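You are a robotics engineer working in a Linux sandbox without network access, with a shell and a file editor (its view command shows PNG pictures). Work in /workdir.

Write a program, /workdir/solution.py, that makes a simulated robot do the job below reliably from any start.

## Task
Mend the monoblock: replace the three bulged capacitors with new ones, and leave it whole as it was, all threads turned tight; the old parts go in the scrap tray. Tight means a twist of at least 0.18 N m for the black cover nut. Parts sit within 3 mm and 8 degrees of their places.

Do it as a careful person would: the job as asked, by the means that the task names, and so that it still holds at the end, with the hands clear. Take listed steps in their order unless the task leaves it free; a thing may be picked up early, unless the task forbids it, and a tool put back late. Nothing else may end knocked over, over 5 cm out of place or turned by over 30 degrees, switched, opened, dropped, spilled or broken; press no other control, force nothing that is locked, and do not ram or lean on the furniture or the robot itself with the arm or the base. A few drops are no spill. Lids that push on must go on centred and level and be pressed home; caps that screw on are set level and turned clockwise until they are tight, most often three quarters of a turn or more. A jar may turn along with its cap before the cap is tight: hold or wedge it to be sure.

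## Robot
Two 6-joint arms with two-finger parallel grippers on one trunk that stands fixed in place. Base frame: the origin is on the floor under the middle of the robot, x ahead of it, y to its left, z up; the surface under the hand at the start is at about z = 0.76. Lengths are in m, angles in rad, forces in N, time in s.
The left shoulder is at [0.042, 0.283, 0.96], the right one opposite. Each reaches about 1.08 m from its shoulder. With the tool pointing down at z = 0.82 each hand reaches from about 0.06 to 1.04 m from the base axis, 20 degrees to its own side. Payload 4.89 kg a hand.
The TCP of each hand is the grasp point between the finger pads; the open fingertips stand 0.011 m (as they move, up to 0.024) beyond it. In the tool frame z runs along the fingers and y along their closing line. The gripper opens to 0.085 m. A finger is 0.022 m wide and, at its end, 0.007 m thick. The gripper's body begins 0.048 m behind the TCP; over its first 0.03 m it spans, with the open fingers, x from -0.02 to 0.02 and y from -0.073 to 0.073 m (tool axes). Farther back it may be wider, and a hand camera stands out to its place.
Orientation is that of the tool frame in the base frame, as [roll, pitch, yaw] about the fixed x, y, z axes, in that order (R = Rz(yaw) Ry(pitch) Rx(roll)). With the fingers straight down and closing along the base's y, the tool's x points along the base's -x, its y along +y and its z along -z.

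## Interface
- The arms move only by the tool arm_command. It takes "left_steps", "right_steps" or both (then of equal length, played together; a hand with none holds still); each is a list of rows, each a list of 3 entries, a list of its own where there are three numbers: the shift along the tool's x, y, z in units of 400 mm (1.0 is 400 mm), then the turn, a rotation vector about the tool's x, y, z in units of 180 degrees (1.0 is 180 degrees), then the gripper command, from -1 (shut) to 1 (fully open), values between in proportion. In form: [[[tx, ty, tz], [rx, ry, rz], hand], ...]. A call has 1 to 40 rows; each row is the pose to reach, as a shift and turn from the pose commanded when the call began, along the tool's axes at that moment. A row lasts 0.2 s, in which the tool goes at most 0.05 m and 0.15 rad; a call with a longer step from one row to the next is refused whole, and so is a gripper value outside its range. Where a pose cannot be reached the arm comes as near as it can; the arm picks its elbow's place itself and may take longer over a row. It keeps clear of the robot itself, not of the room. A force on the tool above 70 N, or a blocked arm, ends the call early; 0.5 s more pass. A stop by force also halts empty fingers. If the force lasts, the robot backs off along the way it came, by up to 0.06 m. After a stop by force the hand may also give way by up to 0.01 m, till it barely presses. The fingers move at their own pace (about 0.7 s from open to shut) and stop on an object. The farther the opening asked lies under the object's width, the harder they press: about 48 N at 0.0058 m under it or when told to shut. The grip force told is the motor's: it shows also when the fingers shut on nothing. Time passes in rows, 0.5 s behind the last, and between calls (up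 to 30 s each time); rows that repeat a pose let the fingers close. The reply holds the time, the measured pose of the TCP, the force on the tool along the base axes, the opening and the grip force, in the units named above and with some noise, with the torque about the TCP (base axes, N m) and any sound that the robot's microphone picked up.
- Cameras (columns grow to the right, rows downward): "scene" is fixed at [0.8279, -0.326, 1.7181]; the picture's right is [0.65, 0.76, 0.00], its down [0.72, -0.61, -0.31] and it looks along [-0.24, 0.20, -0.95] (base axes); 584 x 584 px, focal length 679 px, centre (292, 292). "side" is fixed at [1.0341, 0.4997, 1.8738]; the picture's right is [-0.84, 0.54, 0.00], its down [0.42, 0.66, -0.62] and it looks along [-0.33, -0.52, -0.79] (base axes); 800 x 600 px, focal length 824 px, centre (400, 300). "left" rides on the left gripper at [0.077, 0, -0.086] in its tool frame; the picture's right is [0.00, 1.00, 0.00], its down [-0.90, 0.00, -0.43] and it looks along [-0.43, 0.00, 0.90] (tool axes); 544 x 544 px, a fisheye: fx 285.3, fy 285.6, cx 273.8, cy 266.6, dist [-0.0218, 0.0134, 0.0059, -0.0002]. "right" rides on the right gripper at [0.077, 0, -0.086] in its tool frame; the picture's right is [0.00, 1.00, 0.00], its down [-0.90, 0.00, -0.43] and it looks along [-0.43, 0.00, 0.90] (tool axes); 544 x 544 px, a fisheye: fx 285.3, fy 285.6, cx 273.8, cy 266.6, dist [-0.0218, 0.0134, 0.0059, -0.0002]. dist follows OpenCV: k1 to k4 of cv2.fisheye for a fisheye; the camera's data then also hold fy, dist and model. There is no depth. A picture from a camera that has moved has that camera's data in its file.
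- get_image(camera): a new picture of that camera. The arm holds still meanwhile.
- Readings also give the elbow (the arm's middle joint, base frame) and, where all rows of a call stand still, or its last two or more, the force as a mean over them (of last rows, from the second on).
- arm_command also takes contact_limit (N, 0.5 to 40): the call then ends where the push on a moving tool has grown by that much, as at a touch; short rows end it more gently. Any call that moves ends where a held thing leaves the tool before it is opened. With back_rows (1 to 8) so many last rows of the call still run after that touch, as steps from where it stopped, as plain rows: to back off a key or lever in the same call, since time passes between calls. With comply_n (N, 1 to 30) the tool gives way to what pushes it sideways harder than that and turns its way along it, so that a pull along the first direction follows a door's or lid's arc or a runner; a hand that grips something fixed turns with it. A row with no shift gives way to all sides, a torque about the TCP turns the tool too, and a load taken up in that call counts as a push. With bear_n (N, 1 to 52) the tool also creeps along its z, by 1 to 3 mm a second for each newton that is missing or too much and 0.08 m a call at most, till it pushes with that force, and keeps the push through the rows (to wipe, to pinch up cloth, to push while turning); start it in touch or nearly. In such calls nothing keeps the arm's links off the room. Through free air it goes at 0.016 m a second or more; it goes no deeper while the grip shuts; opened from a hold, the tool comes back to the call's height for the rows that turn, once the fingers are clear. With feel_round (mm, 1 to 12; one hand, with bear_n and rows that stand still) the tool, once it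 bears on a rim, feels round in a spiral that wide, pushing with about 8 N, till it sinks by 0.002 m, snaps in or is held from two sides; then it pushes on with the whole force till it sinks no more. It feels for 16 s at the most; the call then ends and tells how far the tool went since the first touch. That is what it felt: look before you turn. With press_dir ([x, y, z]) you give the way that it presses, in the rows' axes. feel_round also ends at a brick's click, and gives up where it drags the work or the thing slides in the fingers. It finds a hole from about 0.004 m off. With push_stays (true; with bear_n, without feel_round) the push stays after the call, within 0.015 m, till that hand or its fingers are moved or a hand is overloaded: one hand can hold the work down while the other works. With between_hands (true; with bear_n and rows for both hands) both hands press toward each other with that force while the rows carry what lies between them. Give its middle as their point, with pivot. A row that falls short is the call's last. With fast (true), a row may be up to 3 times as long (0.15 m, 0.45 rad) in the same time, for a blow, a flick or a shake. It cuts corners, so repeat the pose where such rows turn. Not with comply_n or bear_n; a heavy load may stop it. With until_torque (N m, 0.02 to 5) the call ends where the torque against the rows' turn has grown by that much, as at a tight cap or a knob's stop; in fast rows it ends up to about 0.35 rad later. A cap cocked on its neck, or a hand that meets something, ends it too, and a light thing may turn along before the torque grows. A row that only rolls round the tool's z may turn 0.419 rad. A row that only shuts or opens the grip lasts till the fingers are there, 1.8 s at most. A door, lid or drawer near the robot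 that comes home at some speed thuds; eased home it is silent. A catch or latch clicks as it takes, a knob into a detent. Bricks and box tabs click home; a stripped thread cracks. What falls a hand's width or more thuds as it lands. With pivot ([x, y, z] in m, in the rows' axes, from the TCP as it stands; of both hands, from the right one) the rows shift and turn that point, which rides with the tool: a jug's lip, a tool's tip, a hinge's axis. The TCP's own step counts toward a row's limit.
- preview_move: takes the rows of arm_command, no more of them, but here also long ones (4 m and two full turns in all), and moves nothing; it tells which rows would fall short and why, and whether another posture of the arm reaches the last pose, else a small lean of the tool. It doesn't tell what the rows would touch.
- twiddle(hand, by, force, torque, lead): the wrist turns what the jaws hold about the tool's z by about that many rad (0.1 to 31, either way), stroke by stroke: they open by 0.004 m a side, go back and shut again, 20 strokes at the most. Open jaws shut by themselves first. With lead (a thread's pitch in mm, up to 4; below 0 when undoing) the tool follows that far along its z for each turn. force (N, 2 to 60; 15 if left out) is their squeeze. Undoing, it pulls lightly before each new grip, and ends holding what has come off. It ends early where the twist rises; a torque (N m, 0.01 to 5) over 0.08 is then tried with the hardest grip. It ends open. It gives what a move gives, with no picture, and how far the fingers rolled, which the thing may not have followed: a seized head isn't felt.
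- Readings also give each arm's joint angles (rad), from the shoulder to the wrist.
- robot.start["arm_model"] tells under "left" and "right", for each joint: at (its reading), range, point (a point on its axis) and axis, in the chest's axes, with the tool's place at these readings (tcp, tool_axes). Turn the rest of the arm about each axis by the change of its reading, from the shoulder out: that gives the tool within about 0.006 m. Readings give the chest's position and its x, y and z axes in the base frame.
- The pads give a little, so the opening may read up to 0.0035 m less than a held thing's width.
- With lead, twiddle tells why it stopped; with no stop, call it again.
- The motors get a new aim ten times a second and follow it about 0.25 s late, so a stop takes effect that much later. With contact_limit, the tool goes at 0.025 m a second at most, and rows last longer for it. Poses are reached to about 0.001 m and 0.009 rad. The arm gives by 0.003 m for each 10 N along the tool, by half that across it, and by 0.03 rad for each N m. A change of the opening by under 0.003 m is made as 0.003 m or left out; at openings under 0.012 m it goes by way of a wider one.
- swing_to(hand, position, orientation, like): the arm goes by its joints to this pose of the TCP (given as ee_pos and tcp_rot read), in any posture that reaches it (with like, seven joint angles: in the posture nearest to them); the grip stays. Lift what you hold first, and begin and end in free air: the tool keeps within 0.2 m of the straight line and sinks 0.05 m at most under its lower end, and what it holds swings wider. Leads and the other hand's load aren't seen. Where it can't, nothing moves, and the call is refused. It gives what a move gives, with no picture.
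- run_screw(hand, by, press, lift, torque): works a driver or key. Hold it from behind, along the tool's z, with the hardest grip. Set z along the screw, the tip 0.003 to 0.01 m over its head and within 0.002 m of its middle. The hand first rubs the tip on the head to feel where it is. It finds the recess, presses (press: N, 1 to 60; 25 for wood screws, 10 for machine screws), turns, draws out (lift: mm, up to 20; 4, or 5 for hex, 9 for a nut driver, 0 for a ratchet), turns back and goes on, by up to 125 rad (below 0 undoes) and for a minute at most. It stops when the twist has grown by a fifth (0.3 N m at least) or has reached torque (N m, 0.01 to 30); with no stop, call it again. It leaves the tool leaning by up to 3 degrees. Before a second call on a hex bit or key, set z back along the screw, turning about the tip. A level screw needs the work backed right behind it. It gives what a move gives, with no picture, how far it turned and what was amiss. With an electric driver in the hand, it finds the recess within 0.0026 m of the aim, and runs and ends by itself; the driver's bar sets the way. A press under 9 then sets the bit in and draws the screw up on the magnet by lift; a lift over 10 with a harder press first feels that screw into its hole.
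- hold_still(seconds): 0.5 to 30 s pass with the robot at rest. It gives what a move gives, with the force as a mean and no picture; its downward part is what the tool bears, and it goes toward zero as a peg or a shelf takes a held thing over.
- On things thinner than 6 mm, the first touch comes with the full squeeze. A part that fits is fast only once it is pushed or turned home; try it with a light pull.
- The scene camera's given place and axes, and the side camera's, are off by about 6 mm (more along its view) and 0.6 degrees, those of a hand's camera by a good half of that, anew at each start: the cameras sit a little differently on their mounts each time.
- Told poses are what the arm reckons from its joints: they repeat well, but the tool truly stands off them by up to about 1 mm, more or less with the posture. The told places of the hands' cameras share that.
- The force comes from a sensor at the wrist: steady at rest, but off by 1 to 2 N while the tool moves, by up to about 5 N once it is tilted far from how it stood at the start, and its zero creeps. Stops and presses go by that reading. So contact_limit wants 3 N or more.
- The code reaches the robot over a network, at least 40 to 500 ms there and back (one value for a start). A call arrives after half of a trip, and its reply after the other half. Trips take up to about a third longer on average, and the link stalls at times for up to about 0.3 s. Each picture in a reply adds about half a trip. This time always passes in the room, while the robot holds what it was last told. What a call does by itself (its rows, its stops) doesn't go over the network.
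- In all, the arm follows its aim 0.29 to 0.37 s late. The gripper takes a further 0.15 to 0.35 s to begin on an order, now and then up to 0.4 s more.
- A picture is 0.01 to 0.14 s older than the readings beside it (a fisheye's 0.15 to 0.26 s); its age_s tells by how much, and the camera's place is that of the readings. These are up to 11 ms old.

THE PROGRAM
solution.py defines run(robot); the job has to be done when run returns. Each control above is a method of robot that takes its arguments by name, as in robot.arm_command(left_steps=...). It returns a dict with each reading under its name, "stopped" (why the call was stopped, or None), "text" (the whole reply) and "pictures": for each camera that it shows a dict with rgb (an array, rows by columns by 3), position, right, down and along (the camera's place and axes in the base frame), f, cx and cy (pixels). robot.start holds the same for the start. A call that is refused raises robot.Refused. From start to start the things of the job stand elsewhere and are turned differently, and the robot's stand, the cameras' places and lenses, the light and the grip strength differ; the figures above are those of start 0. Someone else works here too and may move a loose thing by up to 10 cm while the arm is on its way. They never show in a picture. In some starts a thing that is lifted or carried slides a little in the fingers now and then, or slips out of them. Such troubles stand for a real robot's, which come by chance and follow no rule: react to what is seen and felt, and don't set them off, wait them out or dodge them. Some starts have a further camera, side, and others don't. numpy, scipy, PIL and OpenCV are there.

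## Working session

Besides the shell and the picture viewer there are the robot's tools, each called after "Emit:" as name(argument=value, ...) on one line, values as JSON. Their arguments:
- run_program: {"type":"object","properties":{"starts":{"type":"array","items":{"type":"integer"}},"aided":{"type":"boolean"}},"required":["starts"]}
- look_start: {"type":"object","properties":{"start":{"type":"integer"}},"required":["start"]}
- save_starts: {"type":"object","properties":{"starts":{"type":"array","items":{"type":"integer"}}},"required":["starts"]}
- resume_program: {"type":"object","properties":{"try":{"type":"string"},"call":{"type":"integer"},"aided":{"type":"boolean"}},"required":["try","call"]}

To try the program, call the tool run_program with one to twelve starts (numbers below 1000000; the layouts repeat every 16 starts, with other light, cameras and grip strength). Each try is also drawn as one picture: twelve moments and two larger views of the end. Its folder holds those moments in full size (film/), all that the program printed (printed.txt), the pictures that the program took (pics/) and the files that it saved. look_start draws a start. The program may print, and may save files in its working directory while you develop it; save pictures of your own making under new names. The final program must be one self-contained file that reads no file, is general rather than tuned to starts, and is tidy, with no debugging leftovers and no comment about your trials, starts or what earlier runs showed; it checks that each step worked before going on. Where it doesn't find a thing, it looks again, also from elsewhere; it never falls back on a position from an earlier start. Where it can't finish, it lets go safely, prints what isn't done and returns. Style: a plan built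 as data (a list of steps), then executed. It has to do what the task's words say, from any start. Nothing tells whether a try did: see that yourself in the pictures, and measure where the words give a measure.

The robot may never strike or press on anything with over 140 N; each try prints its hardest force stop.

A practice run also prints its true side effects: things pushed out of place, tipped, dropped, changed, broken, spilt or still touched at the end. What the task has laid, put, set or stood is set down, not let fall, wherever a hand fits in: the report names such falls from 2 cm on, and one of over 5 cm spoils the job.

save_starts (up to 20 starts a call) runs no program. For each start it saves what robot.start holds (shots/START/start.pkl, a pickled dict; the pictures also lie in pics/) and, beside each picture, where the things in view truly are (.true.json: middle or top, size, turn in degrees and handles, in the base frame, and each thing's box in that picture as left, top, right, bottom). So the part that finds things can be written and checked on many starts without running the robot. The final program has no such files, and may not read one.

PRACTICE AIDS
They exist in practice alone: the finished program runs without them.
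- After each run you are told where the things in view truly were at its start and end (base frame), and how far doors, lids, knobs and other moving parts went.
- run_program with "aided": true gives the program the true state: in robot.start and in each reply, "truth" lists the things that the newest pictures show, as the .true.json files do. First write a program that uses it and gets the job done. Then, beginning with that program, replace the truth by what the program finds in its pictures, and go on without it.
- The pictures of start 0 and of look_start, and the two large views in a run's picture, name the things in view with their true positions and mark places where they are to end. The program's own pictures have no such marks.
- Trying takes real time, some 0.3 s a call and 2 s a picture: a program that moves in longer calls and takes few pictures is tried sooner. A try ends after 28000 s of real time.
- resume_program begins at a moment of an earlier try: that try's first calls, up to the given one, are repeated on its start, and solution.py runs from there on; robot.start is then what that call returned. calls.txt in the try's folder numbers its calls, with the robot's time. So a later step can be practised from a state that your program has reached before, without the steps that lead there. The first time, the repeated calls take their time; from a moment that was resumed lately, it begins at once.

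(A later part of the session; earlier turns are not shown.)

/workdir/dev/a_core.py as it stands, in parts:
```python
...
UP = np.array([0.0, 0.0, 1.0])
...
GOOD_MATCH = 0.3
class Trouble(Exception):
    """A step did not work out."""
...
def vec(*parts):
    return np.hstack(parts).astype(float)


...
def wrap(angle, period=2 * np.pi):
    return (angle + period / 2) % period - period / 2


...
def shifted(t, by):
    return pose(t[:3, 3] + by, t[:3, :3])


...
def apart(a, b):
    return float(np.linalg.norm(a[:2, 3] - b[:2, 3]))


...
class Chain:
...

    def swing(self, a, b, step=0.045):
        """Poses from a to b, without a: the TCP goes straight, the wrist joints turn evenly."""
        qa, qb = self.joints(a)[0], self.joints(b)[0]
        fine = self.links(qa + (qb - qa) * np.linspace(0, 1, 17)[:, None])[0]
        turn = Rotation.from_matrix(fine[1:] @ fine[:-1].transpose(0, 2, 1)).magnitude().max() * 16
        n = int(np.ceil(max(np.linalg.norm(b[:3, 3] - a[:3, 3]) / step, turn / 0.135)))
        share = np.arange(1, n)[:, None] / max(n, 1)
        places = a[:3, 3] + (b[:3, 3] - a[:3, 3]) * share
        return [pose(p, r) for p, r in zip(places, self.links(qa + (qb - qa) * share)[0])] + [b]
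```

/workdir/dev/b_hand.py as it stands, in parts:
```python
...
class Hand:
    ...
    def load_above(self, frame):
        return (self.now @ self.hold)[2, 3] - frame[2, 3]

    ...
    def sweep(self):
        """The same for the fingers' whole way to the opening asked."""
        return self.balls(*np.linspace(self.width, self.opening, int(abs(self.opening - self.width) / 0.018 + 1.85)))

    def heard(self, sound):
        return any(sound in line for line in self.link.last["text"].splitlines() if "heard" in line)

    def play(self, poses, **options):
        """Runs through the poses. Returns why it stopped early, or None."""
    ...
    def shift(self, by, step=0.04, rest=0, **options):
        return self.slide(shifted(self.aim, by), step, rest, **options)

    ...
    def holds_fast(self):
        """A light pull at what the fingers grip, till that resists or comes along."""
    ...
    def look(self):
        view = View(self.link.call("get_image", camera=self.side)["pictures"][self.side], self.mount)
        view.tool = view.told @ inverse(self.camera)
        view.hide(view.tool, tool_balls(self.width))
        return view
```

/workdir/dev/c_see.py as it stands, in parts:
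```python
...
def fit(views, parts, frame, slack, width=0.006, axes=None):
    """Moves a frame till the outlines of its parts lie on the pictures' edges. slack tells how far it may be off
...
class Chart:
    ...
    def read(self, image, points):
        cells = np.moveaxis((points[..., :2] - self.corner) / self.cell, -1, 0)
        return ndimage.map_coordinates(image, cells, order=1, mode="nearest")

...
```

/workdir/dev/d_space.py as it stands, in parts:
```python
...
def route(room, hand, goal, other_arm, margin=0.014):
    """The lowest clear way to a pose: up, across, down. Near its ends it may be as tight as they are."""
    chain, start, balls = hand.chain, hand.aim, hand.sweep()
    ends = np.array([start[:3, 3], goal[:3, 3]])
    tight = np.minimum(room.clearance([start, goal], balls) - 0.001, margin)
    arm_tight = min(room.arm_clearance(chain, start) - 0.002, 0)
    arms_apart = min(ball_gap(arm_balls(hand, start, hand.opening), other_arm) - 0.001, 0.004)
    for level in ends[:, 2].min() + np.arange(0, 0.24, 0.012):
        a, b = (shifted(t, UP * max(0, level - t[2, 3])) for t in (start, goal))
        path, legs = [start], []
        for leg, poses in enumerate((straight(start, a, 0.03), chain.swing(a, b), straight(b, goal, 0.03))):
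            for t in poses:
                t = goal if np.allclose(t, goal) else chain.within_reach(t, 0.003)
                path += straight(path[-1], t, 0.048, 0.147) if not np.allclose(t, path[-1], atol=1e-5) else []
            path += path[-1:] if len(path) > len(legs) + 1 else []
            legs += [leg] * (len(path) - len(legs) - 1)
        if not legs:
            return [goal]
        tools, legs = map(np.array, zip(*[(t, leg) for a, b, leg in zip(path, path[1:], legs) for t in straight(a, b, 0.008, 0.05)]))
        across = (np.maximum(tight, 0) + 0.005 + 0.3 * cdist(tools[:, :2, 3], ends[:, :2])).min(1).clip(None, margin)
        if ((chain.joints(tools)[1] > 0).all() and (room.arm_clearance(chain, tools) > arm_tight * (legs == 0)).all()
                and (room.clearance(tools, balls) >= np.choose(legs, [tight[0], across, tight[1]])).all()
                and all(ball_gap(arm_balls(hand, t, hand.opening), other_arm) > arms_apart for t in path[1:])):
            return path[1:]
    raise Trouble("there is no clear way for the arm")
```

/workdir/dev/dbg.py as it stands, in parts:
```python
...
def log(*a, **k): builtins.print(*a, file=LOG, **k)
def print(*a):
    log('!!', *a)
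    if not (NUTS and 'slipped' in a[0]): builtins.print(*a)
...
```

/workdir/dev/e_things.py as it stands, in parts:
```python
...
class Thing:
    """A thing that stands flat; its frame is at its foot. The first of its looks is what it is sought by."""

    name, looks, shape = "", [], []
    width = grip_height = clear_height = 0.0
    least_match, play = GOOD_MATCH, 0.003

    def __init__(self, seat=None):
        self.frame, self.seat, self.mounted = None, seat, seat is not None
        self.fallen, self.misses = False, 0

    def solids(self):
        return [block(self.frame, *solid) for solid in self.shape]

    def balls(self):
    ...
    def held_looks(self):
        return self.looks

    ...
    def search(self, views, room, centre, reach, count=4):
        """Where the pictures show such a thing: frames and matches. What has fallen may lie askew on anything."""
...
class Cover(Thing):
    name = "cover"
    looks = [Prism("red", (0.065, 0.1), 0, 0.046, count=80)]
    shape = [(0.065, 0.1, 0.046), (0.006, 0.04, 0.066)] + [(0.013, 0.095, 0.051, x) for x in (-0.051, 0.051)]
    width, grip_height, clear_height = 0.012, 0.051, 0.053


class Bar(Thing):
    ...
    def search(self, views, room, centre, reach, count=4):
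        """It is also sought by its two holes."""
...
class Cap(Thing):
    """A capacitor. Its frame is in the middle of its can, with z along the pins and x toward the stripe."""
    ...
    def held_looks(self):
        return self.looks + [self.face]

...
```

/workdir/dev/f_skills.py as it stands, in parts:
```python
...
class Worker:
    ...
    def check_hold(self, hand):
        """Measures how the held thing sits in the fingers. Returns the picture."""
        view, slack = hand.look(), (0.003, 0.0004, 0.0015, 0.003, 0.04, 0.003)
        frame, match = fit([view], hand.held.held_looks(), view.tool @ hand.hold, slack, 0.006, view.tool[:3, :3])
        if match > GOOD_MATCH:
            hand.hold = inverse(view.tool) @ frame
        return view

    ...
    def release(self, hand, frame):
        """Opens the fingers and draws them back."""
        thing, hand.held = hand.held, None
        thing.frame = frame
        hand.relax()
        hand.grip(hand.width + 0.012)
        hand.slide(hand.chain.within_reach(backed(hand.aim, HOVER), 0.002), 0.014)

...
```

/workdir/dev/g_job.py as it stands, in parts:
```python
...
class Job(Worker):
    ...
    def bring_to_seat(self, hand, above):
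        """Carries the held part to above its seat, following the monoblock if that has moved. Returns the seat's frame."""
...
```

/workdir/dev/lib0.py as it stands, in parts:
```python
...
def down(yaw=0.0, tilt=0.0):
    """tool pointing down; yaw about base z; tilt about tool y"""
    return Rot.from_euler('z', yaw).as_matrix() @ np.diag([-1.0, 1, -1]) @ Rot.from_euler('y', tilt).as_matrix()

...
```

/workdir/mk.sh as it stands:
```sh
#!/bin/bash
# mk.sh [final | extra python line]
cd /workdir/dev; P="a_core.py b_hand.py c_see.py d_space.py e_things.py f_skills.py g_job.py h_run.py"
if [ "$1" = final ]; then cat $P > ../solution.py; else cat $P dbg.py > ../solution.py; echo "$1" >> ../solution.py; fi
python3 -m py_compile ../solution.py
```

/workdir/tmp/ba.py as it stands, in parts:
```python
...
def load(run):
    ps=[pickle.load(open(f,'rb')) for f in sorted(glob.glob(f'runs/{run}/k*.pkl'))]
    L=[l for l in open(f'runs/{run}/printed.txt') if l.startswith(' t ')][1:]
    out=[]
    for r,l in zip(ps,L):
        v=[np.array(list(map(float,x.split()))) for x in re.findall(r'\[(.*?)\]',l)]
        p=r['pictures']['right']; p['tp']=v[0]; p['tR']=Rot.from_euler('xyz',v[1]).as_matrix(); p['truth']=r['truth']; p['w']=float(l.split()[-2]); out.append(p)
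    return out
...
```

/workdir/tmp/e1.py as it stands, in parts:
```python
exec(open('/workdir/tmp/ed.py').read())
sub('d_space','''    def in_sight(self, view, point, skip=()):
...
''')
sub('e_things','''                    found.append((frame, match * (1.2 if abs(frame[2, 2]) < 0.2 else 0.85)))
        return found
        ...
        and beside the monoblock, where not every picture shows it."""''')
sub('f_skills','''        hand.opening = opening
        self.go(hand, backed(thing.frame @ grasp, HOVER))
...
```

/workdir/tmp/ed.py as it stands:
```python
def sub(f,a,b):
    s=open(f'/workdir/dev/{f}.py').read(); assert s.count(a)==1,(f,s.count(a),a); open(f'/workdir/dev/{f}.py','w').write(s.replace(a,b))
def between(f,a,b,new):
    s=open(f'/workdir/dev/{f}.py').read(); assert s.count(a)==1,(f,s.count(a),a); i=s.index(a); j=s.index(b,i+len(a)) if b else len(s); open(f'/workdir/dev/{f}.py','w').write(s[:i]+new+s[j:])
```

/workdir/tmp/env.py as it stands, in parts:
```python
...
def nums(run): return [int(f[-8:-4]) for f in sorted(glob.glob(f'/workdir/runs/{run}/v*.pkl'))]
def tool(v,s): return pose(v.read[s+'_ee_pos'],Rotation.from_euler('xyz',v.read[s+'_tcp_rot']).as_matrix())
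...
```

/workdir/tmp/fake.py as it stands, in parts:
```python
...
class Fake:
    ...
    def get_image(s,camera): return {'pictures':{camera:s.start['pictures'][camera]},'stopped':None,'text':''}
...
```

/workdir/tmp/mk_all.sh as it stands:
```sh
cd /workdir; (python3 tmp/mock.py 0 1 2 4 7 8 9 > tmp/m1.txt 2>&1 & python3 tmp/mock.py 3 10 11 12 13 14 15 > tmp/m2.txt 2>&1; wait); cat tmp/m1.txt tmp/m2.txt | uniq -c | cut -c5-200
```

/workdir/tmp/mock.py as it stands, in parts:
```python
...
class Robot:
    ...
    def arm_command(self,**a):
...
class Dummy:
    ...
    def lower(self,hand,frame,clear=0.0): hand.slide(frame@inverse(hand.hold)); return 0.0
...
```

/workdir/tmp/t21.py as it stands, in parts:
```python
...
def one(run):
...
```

```bash
cd /workdir; cat > tmp/e2.py <<'E'
exec(open('/workdir/tmp/ed.py').read())
sub('f_skills','''        """Measures how the held thing sits in the fingers. Returns the picture."""
        view, slack = hand.look(), (0.003, 0.0004, 0.0015, 0.003, 0.04, 0.003)
        frame, match = fit([view], hand.held.held_looks(), view.tool @ hand.hold, slack, 0.006, view.tool[:3, :3])
''','''        """Measures how the held thing sits in the fingers. Returns the picture."""
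        view, slack = hand.look(), (0.003, 0.0004, 0.0015, 0.003, 0.04, 0.003)
        fits = [fit([view], hand.held.held_looks(), shifted(view.tool @ hand.hold, -UP * sag), slack, 0.006, view.tool[:3, :3])
                for sag in hand.held.sags]
        frame, match = next(one for one in fits if one[1] > max(match for _, match in fits) - 0.1)
''')
sub('e_things','''    """A thing that stands flat; its frame is at its foot. The first of its looks is what it is sought by."""
''','''    """A thing that stands flat; its frame is at its foot. The first of its looks is what it is sought by.
    Its sags are the slides down the fingers that one picture can tell apart."""
''')
sub('e_things','''    least_match, play = GOOD_MATCH, 0.003
''','''    least_match, play, sags = GOOD_MATCH, 0.003, [0.0]
''')
sub('e_things','''    width, grip_height, clear_height = 0.012, 0.051, 0.053
''','''    width, grip_height, clear_height = 0.012, 0.051, 0.053
    sags = [0.0, 0.005]
''')
sub('d_space','''    """The lowest clear way to a pose: up, across, down. Near its ends it may be as tight as they are."""
    chain, start, balls = hand.chain, hand.aim, hand.sweep()
''','''    """The lowest clear way to a pose: up, across (gently with a load), down. Near its ends it may be as tight as they are."""
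    chain, start, balls, pace = hand.chain, hand.aim, hand.sweep(), 0.022 if hand.held else 0.045
''')
sub('d_space','chain.swing(a, b)','chain.swing(a, b, pace)')
sub('a_core','def swing(self, a, b, step=0.045)','def swing(self, a, b, step)')
E
python3 tmp/e2.py; grep -n 'swing(' dev/*.py tmp/mock*.py; n=$(grep -n '== step 12' runs/034_start102/log.txt | cut -d: -f1); sed -n "$((n-22)),$((n))p" runs/034_start102/log.txt | grep -v '\] pic' | cut -c1-260
```

```text
dev/a_core.py:183:    def swing(self, a, b, step):
dev/d_space.py:184:        for leg, poses in enumerate((straight(start, a, 0.03), chain.swing(a, b, pace), straight(b, goal, 0.03))):
   sight chassis<0.7389 -0.0105 0.7718 y0.0 z[ 0. -0.  1.]> -> <0.7389 -0.0104 0.7718 y0.0 z[ 0. -0.  1.]> m0.84
   [540] 1025.5 R n1 0.7621 -0.0512 0.8492 y0.788 F 0.3 -0.4 0.0 Tz -0.02 w 0.0249 43.6  
   [541] 1027.1 R n3 0.7620 -0.0511 0.8381 y0.788 F 0.0 -0.2 -0.5 Tz 0.02 w 0.0249 44.1 {'contact_limit': 5} 
   [542] 1028.4 R n2 0.7622 -0.0511 0.8370 y0.788 F -0.3 -0.3 -0.5 Tz 0.01 w 0.0249 44.2  
   [543] 1029.6 R n2 0.7619 -0.0510 0.8381 y0.788 F 0.0 -0.4 -0.4 Tz 0.01 w 0.0249 43.5  
   [544] 1030.9 R n2 0.7634 -0.0508 0.8378 y0.788 F 0.3 -0.1 -0.6 Tz 0.0 w 0.0249 44.0  
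   [545] 1032.7 R n14 0.7629 -0.0507 0.8325 y0.788 F 0.4 -0.2 -1.0 Tz -0.02 w 0.0249 43.5 {'contact_limit': 3.0} ["stopped in row 6 (right hand): the force on the tool changed by as much as was asked; the commanded pose now lies on the row's line, as far along
   lower right <0.7610 -0.0525 0.8088 y90.0 z[-0.  0. -1.]> 0.0070 -> 0.0068 
   [546] 1041.1 R n3 0.7621 -0.0517 0.8270 y0.788 F 2.3 0.4 -1.3 Tz -0.01 w 0.0249 43.7 {'bear_n': 30, 'feel_round': 3} ['the right tool went since the first touch: [-0.0009, -0.0012, -0.0035]', 'stopped in row 3 (right hand): it sank and bears again, or is he
   [547] 1042.6 R n3 0.7621 -0.0517 0.8270 y0.788 F 1.2 0.6 -8.9 Tz -0.02 w 0.0249 43.6  
   [548] 1043.7 R n1 0.7621 -0.0517 0.8270 y0.788 F 0.1 0.2 -4.8 Tz -0.01 w 0.0249 43.1  
   holds_fast -> True 
   [549] 1044.8 R n1 0.7621 -0.0517 0.8270 y0.788 F 0.6 0.1 -3.7 Tz -0.01 w 0.0249 43.3  
   [550] 1046.3 R n1 0.7621 -0.0519 0.8283 y0.788 F 0.4 -0.7 -0.6 Tz 0.0 w 0.0372 0.1  
   [551] 1047.7 R n3 0.7646 -0.0503 0.8678 y0.788 F 0.7 -0.6 -0.8 Tz -0.01 w 0.0372 0.1  
   [552] 1052.3 R n18 0.7613 -0.0529 0.8848 y2.481 F 0.3 0.3 -0.2 Tz 0.0 w 0.0848 0.1  
   [554] 1054.6 R n6 0.7613 -0.0529 0.8848 y0.482 F -0.5 -0.5 -0.6 Tz 0.01 w 0.0848 0.1  
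   [556] 1057.0 R n6 0.7613 -0.0529 0.8847 y-1.517 F -0.5 0.1 0.0 Tz 0.03 w 0.0848 0.1  
   locate right chassis<0.7388 -0.0104 0.7720 y-0.0 z[ 0. -0.  1.]> [ 0.022 -0.042  0.052] ->  
== step 12 put the hold-down bar back call 557 wall 1395
```

```bash
cd /workdir; cat > tmp/t46.py <<'E'
exec(open('/workdir/tmp/env.py').read())
run='034_start102'; last=None
for n in nums(run):
    if n<500: continue
    r=pickle.load(open(f'/workdir/runs/{run}/v{n:04d}.pkl','rb'))
    s=[(t['centre'],t.get('tilt'),t.get('foot_top_z')) for t in r.get('truth') or [] if t['name']=='new capacitor' and abs(t['centre'][1]+0.053)<0.01]
    if s and s!=last: print(n,s); last=s
E
python3 tmp/t46.py
```

```text
539 [([0.76, -0.052, 0.83], 1, [0.811, 0.849])]
553 [([0.76, -0.053, 0.808], 3, [0.788, 0.827])]
643 [([0.76, -0.053, 0.808], 3, [0.789, 0.827])]
691 [([0.759, -0.053, 0.808], 3, [0.789, 0.827])]
```

```bash
cd /workdir; grep '\[546\]' runs/034_start102/log.txt | cut -c100-600; cat > tmp/t47.py <<'E'
exec(open('/workdir/tmp/env.py').read())
import re,collections
H=collections.Counter()
for r in sorted(sum([glob.glob(f'/workdir/runs/{k}_*/log.txt') for k in ('027','028','029','030','031','034')],[])):
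    L=open(r).read().split('\n'); run=r.split('/')[3]
    for i,l in enumerate(L):
        if "'feel_round': 3" in l:
            snap='snap' in l.split('{')[1].split('heard')[-1][:30] if 'heard' in l else False
            fast=next((q.split('->')[1].strip() for q in L[i+1:i+6] if 'holds_fast' in q),None)
            xy=np.array([float(x) for x in l.split()[4:6]]); n=int(next(re.search(r'\[(\d+)\] pic',q)[1] for q in L[i:] if '] pic' in q))
            T=pickle.load(open(f'/workdir/runs/{run}/v{n:04d}.pkl','rb')).get('truth') or []
            t=min([t for t in T if t['name']=='new capacitor'],key=lambda t:np.linalg.norm(t['centre'][:2]-xy),default=None)
            if t and np.linalg.norm(t['centre'][:2]-xy)>0.02: t=None
            H[snap,fast,t and (t['centre'][2] if t['centre'][2]<0.815 else 'up')]+=1
            if not snap or t and (t['centre'][2]>0.8065 or t.get('tilt',0)>3): print(run,l.split()[0],snap,fast,t and (t['centre'][2],t.get('tilt')),re.search(r"bear_n': (\d+)",l)[1],re.search(r'touch: (\[.*?\])',l)[1] if 'touch: [' in l else '', re.search(r'hand\): (.{0,40})',l)[1] if 'hand):' in l else '')
print(H)
E
python3 tmp/t47.py | tail -60
```

```text
30, 'feel_round': 3} ['the right tool went since the first touch: [-0.0009, -0.0012, -0.0035]', 'stopped in row 3 (right hand): it sank and bears again, or is held from two sides; the commanded pose is now the measured one']
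027_start32 [564] False None (0.831, 3) 30 [-0.0013, 0.0002, -0.0025] it sank and bears again, or is held from
027_start32 [572] False True (0.809, 3) 30 [-0.0014, 0.0005, -0.0022] it sank and bears again, or is held from
027_start32 [611] False None (0.83, 1) 30 [-0.0015, 0.0019, -0.0022] it sank and bears again, or is held from
027_start32 [621] False None (0.831, 0) 30 [-0.0001, 0.0032, -0.0026] it sank and bears again, or is held from
027_start33 [561] False None (0.83, 0) 30 [0.0001, 0.003, -0.003] it sank and bears again, or is held from
027_start37 [445] False None (0.831, 3) 30 [-0.001, -0.002, -0.0024] it sank and bears again, or is held from
027_start37 [583] False None (0.831, 2) 30 [-0.0016, 0.0011, -0.0023] it sank and bears again, or is held from
028_start45 [444] False None (0.805, 0) 30 [-0.0015, -0.0013, -0.0026] it sank and bears again, or is held from
028_start45 [535] False True (0.809, 2) 30 [-0.0021, 0.0008, -0.0026] it sank and bears again, or is held from
028_start57 [480] False None (0.806, 1) 30 [-0.0001, -0.0013, -0.0025] it sank and bears again, or is held from
030_start54 [432] False None (0.831, 1) 30 [0.0009, -0.0026, -0.0029] it sank and bears again, or is held from
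030_start58 [528] False None (0.831, 0) 30 [-0.0004, -0.0024, -0.0025] it sank and bears again, or is held from
030_start60 [441] False None (0.831, 1) 30 [-0.0009, -0.0012, -0.0029] it sank and bears again, or is held from
031_start62 [421] False None (0.83, 0) 30 [-0.0001, -0.0023, -0.0022] it sank and bears again, or is held from
031_start64 [416] False True (0.807, 2) 30 [-0.0002, -0.0018, -0.004] it sank and bears again, or is held from
031_start64 [480] False None (0.831, 2) 30 [-0.0004, -0.0017, -0.0029] it sank and bears again, or is held from
031_start64 [580] False None (0.83, 5) 30 [-0.0018, -0.0003, -0.0018] it sank and bears again, or is held from
034_start102 [546] False True (0.808, 3) 30 [-0.0009, -0.0012, -0.0035] it sank and bears again, or is held from
034_start105 [561] False None (0.83, 1) 30 [-0.0001, -0.0023, -0.0028] it sank and bears again, or is held from
034_start78 [607] False None (0.83, 1) 30 [0.0009, 0.001, -0.0027] 
034_start84 [627] False True (0.807, 3) 30 [-0.0017, 0.0014, -0.004] it sank and bears again, or is held from
Counter({(True, None, 0.806): 123, (True, None, 0.805): 38, (False, None, 'up'): 14, (False, 'True', 0.809): 2, (False, 'True', 0.807): 2, (False, None, 0.805): 1, (False, None, 0.806): 1, (False, 'True', 0.808): 1})
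```

```bash
cd /workdir; ls runs/032_start100; head -c 600 runs/032_start100/calls.txt; grep -n '^ *54[5-9]' runs/034_start102/calls.txt | cut -c1-200; cat > solution.py <<'E'
import numpy as np
from scipy.spatial.transform import Rotation
def run(robot):
    def show(tag, r):
        print(tag, np.round(r['right_ee_pos'],4), np.round(r['right_tcp_rot'],3), r['right_force'], r['right_grip_width'], [l[:110] for l in r.get('text','').splitlines() if 'heard' in l or 'stopped' in l or 'went' in l])
    def truth():
        r = robot.get_image(camera='right')
        p = np.array(r['right_ee_pos'] if 'right_ee_pos' in r else robot.start['right_ee_pos'])
        print([(t['centre'], t.get('tilt'), t['foot_top_z']) for t in r['truth'] if t['name']=='new capacitor' and np.linalg.norm(t['centre'][:2]-p[:2])<0.02])
    s = robot.start; show('start', s); truth()
    R = Rotation.from_euler('xyz', s['right_tcp_rot']).as_matrix()
    rows = [[[0,0,0],[0,0,0], 0.018/0.085*2-1]]
    for f in (30, 40, 50):
        r = robot.arm_command(right_steps=rows*8, bear_n=f, press_dir=(-R[2]).tolist()); show('bear %d' % f, r); truth()
        if 'snap' in r['text']: break
E
```

```text
calls.txt
film
film.png
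pics
printed.txt
solution.py
1 0.2 s get_image
2 0.6 s get_image
3 1.0 s get_image
4 1.4 s get_image
5 3.3 s arm_command
6 5.3 s arm_command
7 5.6 s get_image
8 7.6 s arm_command
9 7.8 s get_image
10 10.4 s arm_command
11 10.7 s get_image
12 13.2 s arm_command
13 13.5 s get_image
14 16.3 s arm_command
15 16.6 s get_image
16 19.6 s arm_command
17 19.8 s get_image
18 22.2 s arm_command
19 22.4 s get_image
20 24.9 s arm_command
21 25.2 s get_image
22 33.6 s arm_command
23 36.3 s arm_command
24 36.5 s get_image
25 38.5 s arm_command
26 38.7 s get_image
27 41.3 s arm_command
28 41.6 s get_image
29 44.1 s arm_command
30 44.6 s 545:545 1032.7 s arm_command
546:546 1041.1 s arm_command
547:547 1042.6 s arm_command
548:548 1043.7 s arm_command
549:549 1044.8 s arm_command
```

Emit:
resume_program(try="034_start102", call=546, aided=true)

```text
start 102: the program ran to its end; ended at 1044 s after 3 calls; force stops 0; side effects: ca can2 is still touched; picture: runs/035_start102/film.png
truly, at the start (base frame, m): finned cover middle [0.738, -0.01, 0.835], turned -90.0 degrees; new capacitor middle [0.633, -0.151, 0.784], turned -80.0 degrees; new capacitor middle [0.636, -0.23, 0.784], turned 5.0 degrees; new capacitor middle [0.629, 0.007, 0.784], turned 45.0 degrees; black cover nut middle [0.738, 0.073, 0.855], turned -90.0 degrees; black cover nut middle [0.738, -0.093, 0.855], turned -90.0 degrees; scrap tray top [0.746, -0.342, 0.776], turned -64.0 degrees; monoblock chassis middle [0.738, -0.007, 0.813], turned -90.0 degrees; teal job board middle [0.708, -0.03, 0.772], turned -90.0 degrees; scrap tray middle [0.746, -0.342, 0.784], turned -64.0 degrees; cross screwdriver middle [0.94, 0.19, 0.775], turned -6.0 degrees; flat screwdriver middle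 [0.95, 0.135, 0.775], turned 5.0 degrees
truly, at the end (base frame, m): clamp bar middle [0.678, 0.37, 0.768], turned 0.0 degrees; finned cover middle [0.719, 0.25, 0.805], turned -180.0 degrees; new capacitor middle [0.76, -0.01, 0.805], turned -90.0 degrees; new capacitor middle [0.76, 0.031, 0.806], turned -90.0 degrees; new capacitor middle [0.76, -0.052, 0.805], turned -90.0 degrees; black cover nut middle [0.749, 0.151, 0.779], turned -57.0 degrees; black cover nut middle [0.698, 0.149, 0.779], turned -57.0 degrees; bulged capacitor middle [0.714, -0.386, 0.789], turned -155.0 degrees; bulged capacitor middle [0.767, -0.304, 0.789], turned -151.0 degrees; scrap tray top [0.746, -0.342, 0.776], turned -64.0 degrees; monoblock chassis middle [0.738, -0.007, 0.813], turned -90.0 degrees; teal job board middle [0.708, -0.03, 0.772], turned -90.0 degrees; insulating tape middle [0.89, -0.05, 0.769], turned -90.0 degrees; block battery middle [0.87, -0.152, 0.768], turned -80.0 degrees; pliers middle [0.94, 0.042, 0.768], turned -10.0 degrees; block battery middle [0.929, -0.172, 0.768], turned -110.0 degrees
start [ 0.7621 -0.0519  0.8272] [ 3.131 -0.068 -2.354] [2.3, 0.4, -1.3] 0.0249 ['the right tool went since the first touch: [-0.0009, -0.0012, -0.0035]', 'stopped in row 3 (right hand): it sank and bears again, or is held from two sides; the commanded pose is now t']
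[([0.76, -0.053, 0.808], 3, [0.788, 0.827])]
bear 30 [ 0.7623 -0.0511  0.8246] [ 3.136 -0.066 -2.355] [-6.4, -1.1, 29.5] 0.0249 ['heard: snap']
[([0.76, -0.052, 0.805], 0, [0.787, 0.824])]
```

Emit:
resume_program(try="034_start105", call=561, aided=true)

```text
start 105: the program ran to its end; ended at 942 s after 3 calls; force stops 0; side effects: ca can1 is still touched; picture: runs/036_start105/film.png
truly, at the start (base frame, m): finned cover middle [0.688, -0.06, 0.835], turned -90.0 degrees; new capacitor middle [0.767, -0.327, 0.785], turned 175.0 degrees; new capacitor middle [0.793, -0.14, 0.772], turned 122.0 degrees; new capacitor middle [0.678, -0.29, 0.784], turned -17.0 degrees; black cover nut middle [0.688, 0.023, 0.855], turned -90.0 degrees; black cover nut middle [0.688, -0.143, 0.855], turned -90.0 degrees; scrap tray top [0.647, -0.373, 0.776], turned -91.0 degrees; scrap tray middle [0.647, -0.373, 0.784], turned -91.0 degrees; monoblock chassis middle [0.688, -0.057, 0.813], turned -90.0 degrees; teal job board middle [0.658, -0.08, 0.772], turned -90.0 degrees; sponge middle [0.85, -0.37, 0.776]; cross screwdriver middle [0.89, 0.14, 0.775], turned -6.0 degrees; flat screwdriver middle [0.9, 0.085, 0.775], turned 5.0 degrees; insulating tape middle [0.84, -0.1, 0.769], turned -90.0 degrees; pliers middle [0.89, -0.008, 0.768], turned -10.0 degrees
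truly, at the end (base frame, m): clamp bar middle [0.628, 0.319, 0.768], turned 180.0 degrees; finned cover middle [0.669, 0.19, 0.805], turned 180.0 degrees; new capacitor middle [0.711, -0.018, 0.805], turned -90.0 degrees; new capacitor middle [0.711, -0.102, 0.806], turned -90.0 degrees; new capacitor middle [0.711, -0.06, 0.805], turned -90.0 degrees; black cover nut middle [0.699, 0.1, 0.779], turned -54.0 degrees; black cover nut middle [0.649, 0.098, 0.779], turned -56.0 degrees; bulged capacitor middle [0.695, -0.351, 0.789], turned 179.0 degrees; bulged capacitor middle [0.604, -0.346, 0.788], turned 179.0 degrees; bulged capacitor middle [0.647, -0.347, 0.789], turned 179.0 degrees; scrap tray top [0.648, -0.373, 0.776], turned -91.0 degrees; monoblock chassis middle [0.689, -0.057, 0.813], turned -90.0 degrees; teal job board middle [0.658, -0.08, 0.772], turned -90.0 degrees; insulating tape middle [0.84, -0.1, 0.769], turned -90.0 degrees; block battery middle [0.82, -0.201, 0.768], turned -80.0 degrees; pliers middle [0.89, -0.008, 0.768], turned -10.0 degrees
start [ 0.7099 -0.1042  0.8281] [-3.117 -0.091  1.039] [-1.2, 0.1, 0.6] 0.0249 ['the right tool went since the first touch: [-0.0001, -0.0023, -0.0028]', 'stopped in row 3 (right hand): it sank and bears again, or is held from two sides; the commanded pose is now t']
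[([0.711, -0.103, 0.809], 2, [0.79, 0.828])]
bear 30 [ 0.7103 -0.1035  0.8247] [-3.122 -0.092  1.04 ] [-8.8, -2.2, 30.0] 0.0249 ['heard: snap']
[([0.711, -0.102, 0.806], 1, [0.787, 0.825])]
```

Emit:
resume_program(try="031_start64", call=580, aided=true)

```text
start 64: the program ran to its end; ended at 1121 s after 3 calls; force stops 0; side effects: ca can1 is still touched; picture: runs/037_start64/film.png
truly, at the start (base frame, m): finned cover middle [0.738, -0.01, 0.835], turned -90.0 degrees; new capacitor middle [0.645, -0.253, 0.784], turned 47.0 degrees; new capacitor middle [0.845, -0.19, 0.778], turned -49.0 degrees; new capacitor middle [0.646, -0.162, 0.784], turned 46.0 degrees; black cover nut middle [0.738, 0.073, 0.855], turned -90.0 degrees; black cover nut middle [0.738, -0.093, 0.855], turned -90.0 degrees; scrap tray top [0.723, -0.342, 0.776], turned -90.0 degrees; scrap tray middle [0.723, -0.342, 0.784], turned -90.0 degrees; monoblock chassis middle [0.738, -0.007, 0.813], turned -90.0 degrees; teal job board middle [0.708, -0.03, 0.772], turned -90.0 degrees; sponge middle [0.9, -0.32, 0.776]
truly, at the end (base frame, m): finned cover middle [0.718, 0.221, 0.805], turned 0.0 degrees; new capacitor middle [0.76, 0.031, 0.807], turned -90.0 degrees; new capacitor middle [0.76, -0.053, 0.806], turned -92.0 degrees; new capacitor middle [0.76, -0.011, 0.806], turned -90.0 degrees; black cover nut middle [0.626, 0.102, 0.779], turned -3.0 degrees; black cover nut middle [0.617, -0.079, 0.779], turned -147.0 degrees; bulged capacitor middle [0.777, -0.32, 0.788], turned 159.0 degrees; bulged capacitor middle [0.733, -0.318, 0.789], turned 177.0 degrees; scrap tray top [0.723, -0.342, 0.776], turned -90.0 degrees; monoblock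 chassis middle [0.738, -0.007, 0.813], turned -90.0 degrees; teal job board middle [0.708, -0.03, 0.772], turned -90.0 degrees; insulating tape middle [0.89, -0.05, 0.769], turned -90.0 degrees; block battery middle [0.87, -0.152, 0.768], turned -80.0 degrees; pliers middle [0.94, 0.042, 0.768], turned -10.0 degrees; block battery middle [0.929, -0.172, 0.768], turned -110.0 degrees; insulating tape middle [0.97, -0.06, 0.769], turned -90.0 degrees
start [ 0.7559 -0.0502  0.8295] [-3.098 -0.224 -0.712] [1.6, -1.7, 2.0] 0.0249 ['the right tool went since the first touch: [-0.0018, -0.0003, -0.0018]', 'stopped in row 3 (right hand): it sank and bears again, or is held from two sides; the commanded pose is now t']
[([0.76, -0.053, 0.811], 4, [0.792, 0.83])]
bear 30 [ 0.7557 -0.0502  0.8231] [-3.098 -0.231 -0.714] [-3.6, -3.8, 20.8] 0.0249 ['heard: snap']
[([0.76, -0.053, 0.806], 3, [0.787, 0.825])]
```

```bash
cd /workdir; cat > tmp/t48.py <<'E'
import re,glob,numpy as np
S=[];N=[]
for r in sorted(sum([glob.glob(f'/workdir/runs/{k}_*/log.txt') for k in ('027','028','029','030','031','034')],[])):
    L=open(r).read().split('\n')
    for i,l in enumerate(L):
        if "'feel_round': 3" in l:
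            h=float(L[i-1].split('->')[1]); dz=float(l.split()[6])-float(L[i-2].split()[6]); dt=float(l.split()[1])-float(L[i-2].split()[1])
            (S if 'heard: snap' in l or re.search('heard.{0,30}snap',l) else N).append((round(1000*(h+dz),1),float(l.split()[11]),round(dt,1)))
print(np.percentile(S,[0,2,10,50,90,98,100],axis=0).T); print(sorted(N))
E
python3 tmp/t48.py
```

```text
[[-9.2  -7.54 -5.6  -1.3  -0.6  -0.3   0.  ]
 [-5.9  -3.44  0.6   2.3   3.8   4.58  4.9 ]
 [ 3.9   4.1   4.9   8.6  10.9  12.38 16.6 ]]
[(1.3, -1.3, 8.4), (1.5, -0.6, 10.7), (1.6, -0.8, 8.7), (2.0, 2.0, 10.4), (2.1, -0.1, 8.5), (2.1, 0.8, 8.3), (2.1, 2.3, 9.1), (2.3, 1.4, 9.7), (2.3, 2.1, 8.6), (2.4, 0.9, 8.7), (2.5, 0.6, 8.5), (2.5, 1.0, 8.5), (2.6, -0.1, 8.7), (2.6, 2.0, 8.5), (2.7, -0.2, 8.7), (2.7, 1.4, 9.9), (2.8, 0.9, 8.3), (2.9, 7.3, 17.6), (3.0, 2.4, 11.0), (3.1, 0.1, 9.3), (4.1, 2.0, 9.7)]
```

```bash
cd /workdir; cp final_v1.py solution.py; grep -n 'def plug_in' -A14 dev/g_job.py; grep -n 'def feel_round' -B1 -A4 dev/b_hand.py; grep -n 'sags\|pace' dev/*.py; grep -n 'feel_round\|holds_fast' dev/dbg.py tmp/mock*.py
```

```text
517:    def plug_in(self, hand, cap):
518-        """Feels the held capacitor's pins into their socket and pushes it home."""
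519-        for force in (30, 30, 38, 38, 45):
520-            seat = self.bring_to_seat(hand, 0.024)
521-            if self.lower(hand, seat, Cap.PINS) < Cap.PINS + 0.003:
522-                hand.feel_round(force, 3)
523-                if hand.heard("snap") or hand.load_above(seat) < 0.002 and hand.holds_fast():
524-                    self.release(hand, seat)
525-                    cap.mounted = True
526-                    return
527-            hand.shift(UP * 0.015)
528-        raise Trouble("a new capacitor does not go into its socket")
529-
530-    def fit_new(self, y):
531-        hand, top = self.fitter, (ROW, y, CIRCUIT + 2 * Cap.HALF)
172-
173:    def feel_round(self, force, width):
174-        """Bears on a rim, feels round for the hole, and pushes down into it."""
175-        self.play([self.aim] * 3, bear_n=force, feel_round=width, press_dir=(-self.aim[2, :3]).tolist())
176-
177-    def settle(self, target, point=(0, 0, 0), within=0.0003):
dev/a_core.py:186:        fine = self.links(qa + (qb - qa) * np.linspace(0, 1, 17)[:, None])[0]
dev/b_hand.py:136:        return self.balls(*np.linspace(self.width, self.opening, int(abs(self.opening - self.width) / 0.018 + 1.85)))
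dev/c_see.py:45:                points += [out * half + along * share for share in np.linspace(-1, 1, n + 2)[1:-1]]
dev/c_see.py:64:                points.append(self.centre + out * self.radius + UP * np.linspace(self.low, self.high, n + 2)[1:-1, None])
dev/d_space.py:49:        line = np.linspace(point + UP * 0.008, view.eye, 30)[1:]
dev/d_space.py:137:    one = np.vstack([grid(np.linspace(-0.01, 0.01, 5), [half + 0.001, half + 0.006], [tip - 0.001], [0.001]),
dev/d_space.py:147:    links = [(0.007, (knuckle + heel) / 2)] + [(0.007, p) for p in np.linspace(heel, outer, 5)]
dev/d_space.py:148:    links += [(0.012, p) for p in np.linspace(knuckle, (0.0127, -0.083), 4)]
dev/d_space.py:176:    chain, start, balls, pace = hand.chain, hand.aim, hand.sweep(), 0.022 if hand.held else 0.045
dev/d_space.py:184:        for leg, poses in enumerate((straight(start, a, 0.03), chain.swing(a, b, pace), straight(b, goal, 0.03))):
dev/e_things.py:32:    Its sags are the slides down the fingers that one picture can tell apart."""
dev/e_things.py:36:    least_match, play, sags = GOOD_MATCH, 0.003, [0.0]
dev/e_things.py:49:        return np.vstack([np.c_[rim + UP * z, np.full(len(rim), 0.002)] for z in np.linspace(0.002, top, int(top / 0.02) + 2)])
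dev/e_things.py:116:    """Its shape takes in the floor space before the bench, past either end, where furniture stands."""
dev/e_things.py:130:        self.slots = grid([0], np.linspace(0.018 - half_length, half_length - 0.018, int(half_length / 0.01)), [FOAM_TOP])
dev/e_things.py:184:    sags = [0.0, 0.005]
dev/e_things.py:197:        end = np.vstack([*rings + (0, PEGS[1], 0), grid(np.linspace(-0.006, 0.006, 5), np.linspace(0.043, 0.061, 10), [0])])
dev/e_things.py:344:        side = ways * self.RADIUS + UP * np.repeat(np.linspace(-0.011, 0.011, 5), len(can.normals))[:, None]
dev/f_skills.py:56:            tools = [swivelled(above, above[:3, 3], turn) for turn in np.linspace(-2, 2, 11)]
dev/f_skills.py:96:                for sag in hand.held.sags]
dev/g_job.py:263:                tools = [self.nut_pose(hand, nut, frame, tilt, turn) for turn in np.linspace(-half, half, 15)]
dev/g_job.py:279:        turns = vec(np.linspace(0, angle, int(abs(angle) / (0.4 if rolls else 0.14)) + 2)[1:], [angle] * rest)
dev/g_job.py:408:        spots = grid(np.linspace(-0.048, 0.048, 13), (0, -0.012, 0.012), [0.004])
dev/x4.py:8:        return h.play([shifted(swivelled(s, s[:3, 3], t), UP * t * 0.001 / 6.283) for t in list(np.linspace(0, a, int(abs(a) / step) + 2)[1:]) + [a] * rest], **o)
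dev/dbg.py:61:traced(Hand, 'holds_fast')
tmp/mock.py:50:    Hand.press=lambda self,f: (self.shift(-UP*0.012), VERB and builtins.print("     press",self.aim[:3,3].round(3),self.aim[:3,2].round(2))); Hand.feel_round=lambda *a,**k: None
tmp/mock.py:51:    Hand.holds_fast=lambda self: self.held is not None
```

```bash
cd /workdir; cat > tmp/e3.py <<'E'
exec(open('/workdir/tmp/ed.py').read())
sub('b_hand','''    def feel_round(self, force, width):
        """Bears on a rim, feels round for the hole, and pushes down into it."""
        self.play([self.aim] * 3, bear_n=force, feel_round=width, press_dir=(-self.aim[2, :3]).tolist())
''','''    def bear(self, force, rows=8, **options):
        """Pushes straight down with that force for a moment."""
        self.play([self.aim] * rows, bear_n=force, press_dir=(-self.aim[2, :3]).tolist(), **options)

    def feel_round(self, force, width):
        """Bears on a rim, feels round for the hole, and pushes down into it."""
        self.bear(force, 3, feel_round=width)
''')
between('g_job','    def plug_in(self, hand, cap):','    def fit_new','''    def push_home(self, hand, seat, force):
        """Feels the held capacitor's pins into their holes and pushes till it snaps in. Tells whether it is home."""
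        hand.feel_round(force, 3)
        for harder in (force, 40, 50):
            if hand.heard("snap") or hand.load_above(seat) > Cap.PINS - 0.0025:
                break
            hand.bear(harder)
        return hand.heard("snap") or hand.load_above(seat) < 0 and hand.holds_fast()

    def plug_in(self, hand, cap):
        for force in (30, 30, 38, 38, 45):
            seat = self.bring_to_seat(hand, 0.024)
            if self.lower(hand, seat, Cap.PINS) < Cap.PINS + 0.003 and self.push_home(hand, seat, force):
                self.release(hand, seat)
                cap.mounted = True
                return
            hand.shift(UP * 0.015)
        raise Trouble("a new capacitor does not go into its socket")

''')
E
python3 tmp/e3.py; sed -i 's/Hand.feel_round=lambda \*a,\*\*k: None/Hand.bear=lambda *a,**k: None; Job.push_home=lambda *a: True/' tmp/mock.py; sed -i "s/^traced(Hand, 'holds_fast')/traced(Hand, 'holds_fast'); traced(Job, 'push_home')/" dev/dbg.py; grep -n 'def traced' -A12 dev/dbg.py | head -20
cat > tmp/t49.py <<'E'
exec(open('/workdir/tmp/env.py').read())
import re,collections
H=collections.Counter(); D=[]
for r in sorted(sum([glob.glob(f'/workdir/runs/{k}_*/log.txt') for k in ('030','031','034')],[])):
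    L=open(r).read().split('\n'); run=r.split('/')[3]; step=''; pic={}
    for l in L:
        if l.startswith('== step'): step=' '.join(l.split(' call')[0].split()[3:])
        for s in re.findall(r"heard: ([^']*)",l): H[step,s]+=1
        if '] pic' in l: pic.setdefault(step,int(re.search(r'\[(\d+)\]',l)[1]))
    if 'put the cover back' in pic:
        rel=[]
        for st in ('lift off the hold-down bar','put the cover back'):
            T={t['name']:t for t in pickle.load(open(f'/workdir/runs/{run}/v{pic[st]:04d}.pkl','rb'))['truth']}
            b,c=T.get('clamp bar'),T.get('monoblock chassis')
            if b and c: rel.append(vec(1000*(np.array(b['centre'])-c['centre']),b['yaw']-c['yaw'],b.get('tilt',0)))
        if len(rel)==2: D.append(rel[1]-rel[0])
for k in sorted(H): print(k,H[k])
D=np.array(D); D[:,3]=wrap(D[:,3],360); print(len(D),D.min(0),D.max(0))
E
python3 tmp/t49.py
```

```text
48:def traced(cls, *names):
49-    for n in names:
50-        if hasattr(cls, n):
51-            def make(f, n=n):
52-                def g(self, *a, **k):
53-                    t0 = time.process_time()
54-                    r = f(self, *a, **k)
55-                    log('  ', n, *[show(x) for x in a if not isinstance(x, (list, View))][:3], '->', show(r) if n != 'locate' else '', ('cpu %.1f' % (time.process_time() - t0)) if n == 'choose' else 'm%.2f' % LAST[0] if n == 'sight' else '')
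56-                    return r
57-                return g
58-            setattr(cls, n, make(getattr(cls, n)))
59-traced(Worker, 'locate', 'choose', 'lower', 'sight', 'set_down')
60-traced(Job, 'nut_work', 'examine', 'stand', 'tighten')
('fit a new capacitor', 'snap') 81
('pull a bulged capacitor and scrap it', 'pop') 84
('pull a bulged capacitor and scrap it', 'thud') 1
('screw a cover nut tight', 'thud') 1
('unscrew a cover nut', 'thud') 1
28 [-1. -1.  0. -1.  0.] [1. 1. 1. 0. 1.]
```

```bash
cd /workdir; ./mk.sh; timeout 570 bash tmp/mk_all.sh 2>&1 | grep -v '===' | awk '{print $2,$3,$4}' | sort | uniq -c; ./mk.sh; grep -n '^DROP\|^NUTS' solution.py
```

```text
     14 done to 16
2266:DROP = 0; FLIPS = False
2267:NUTS = 0
```

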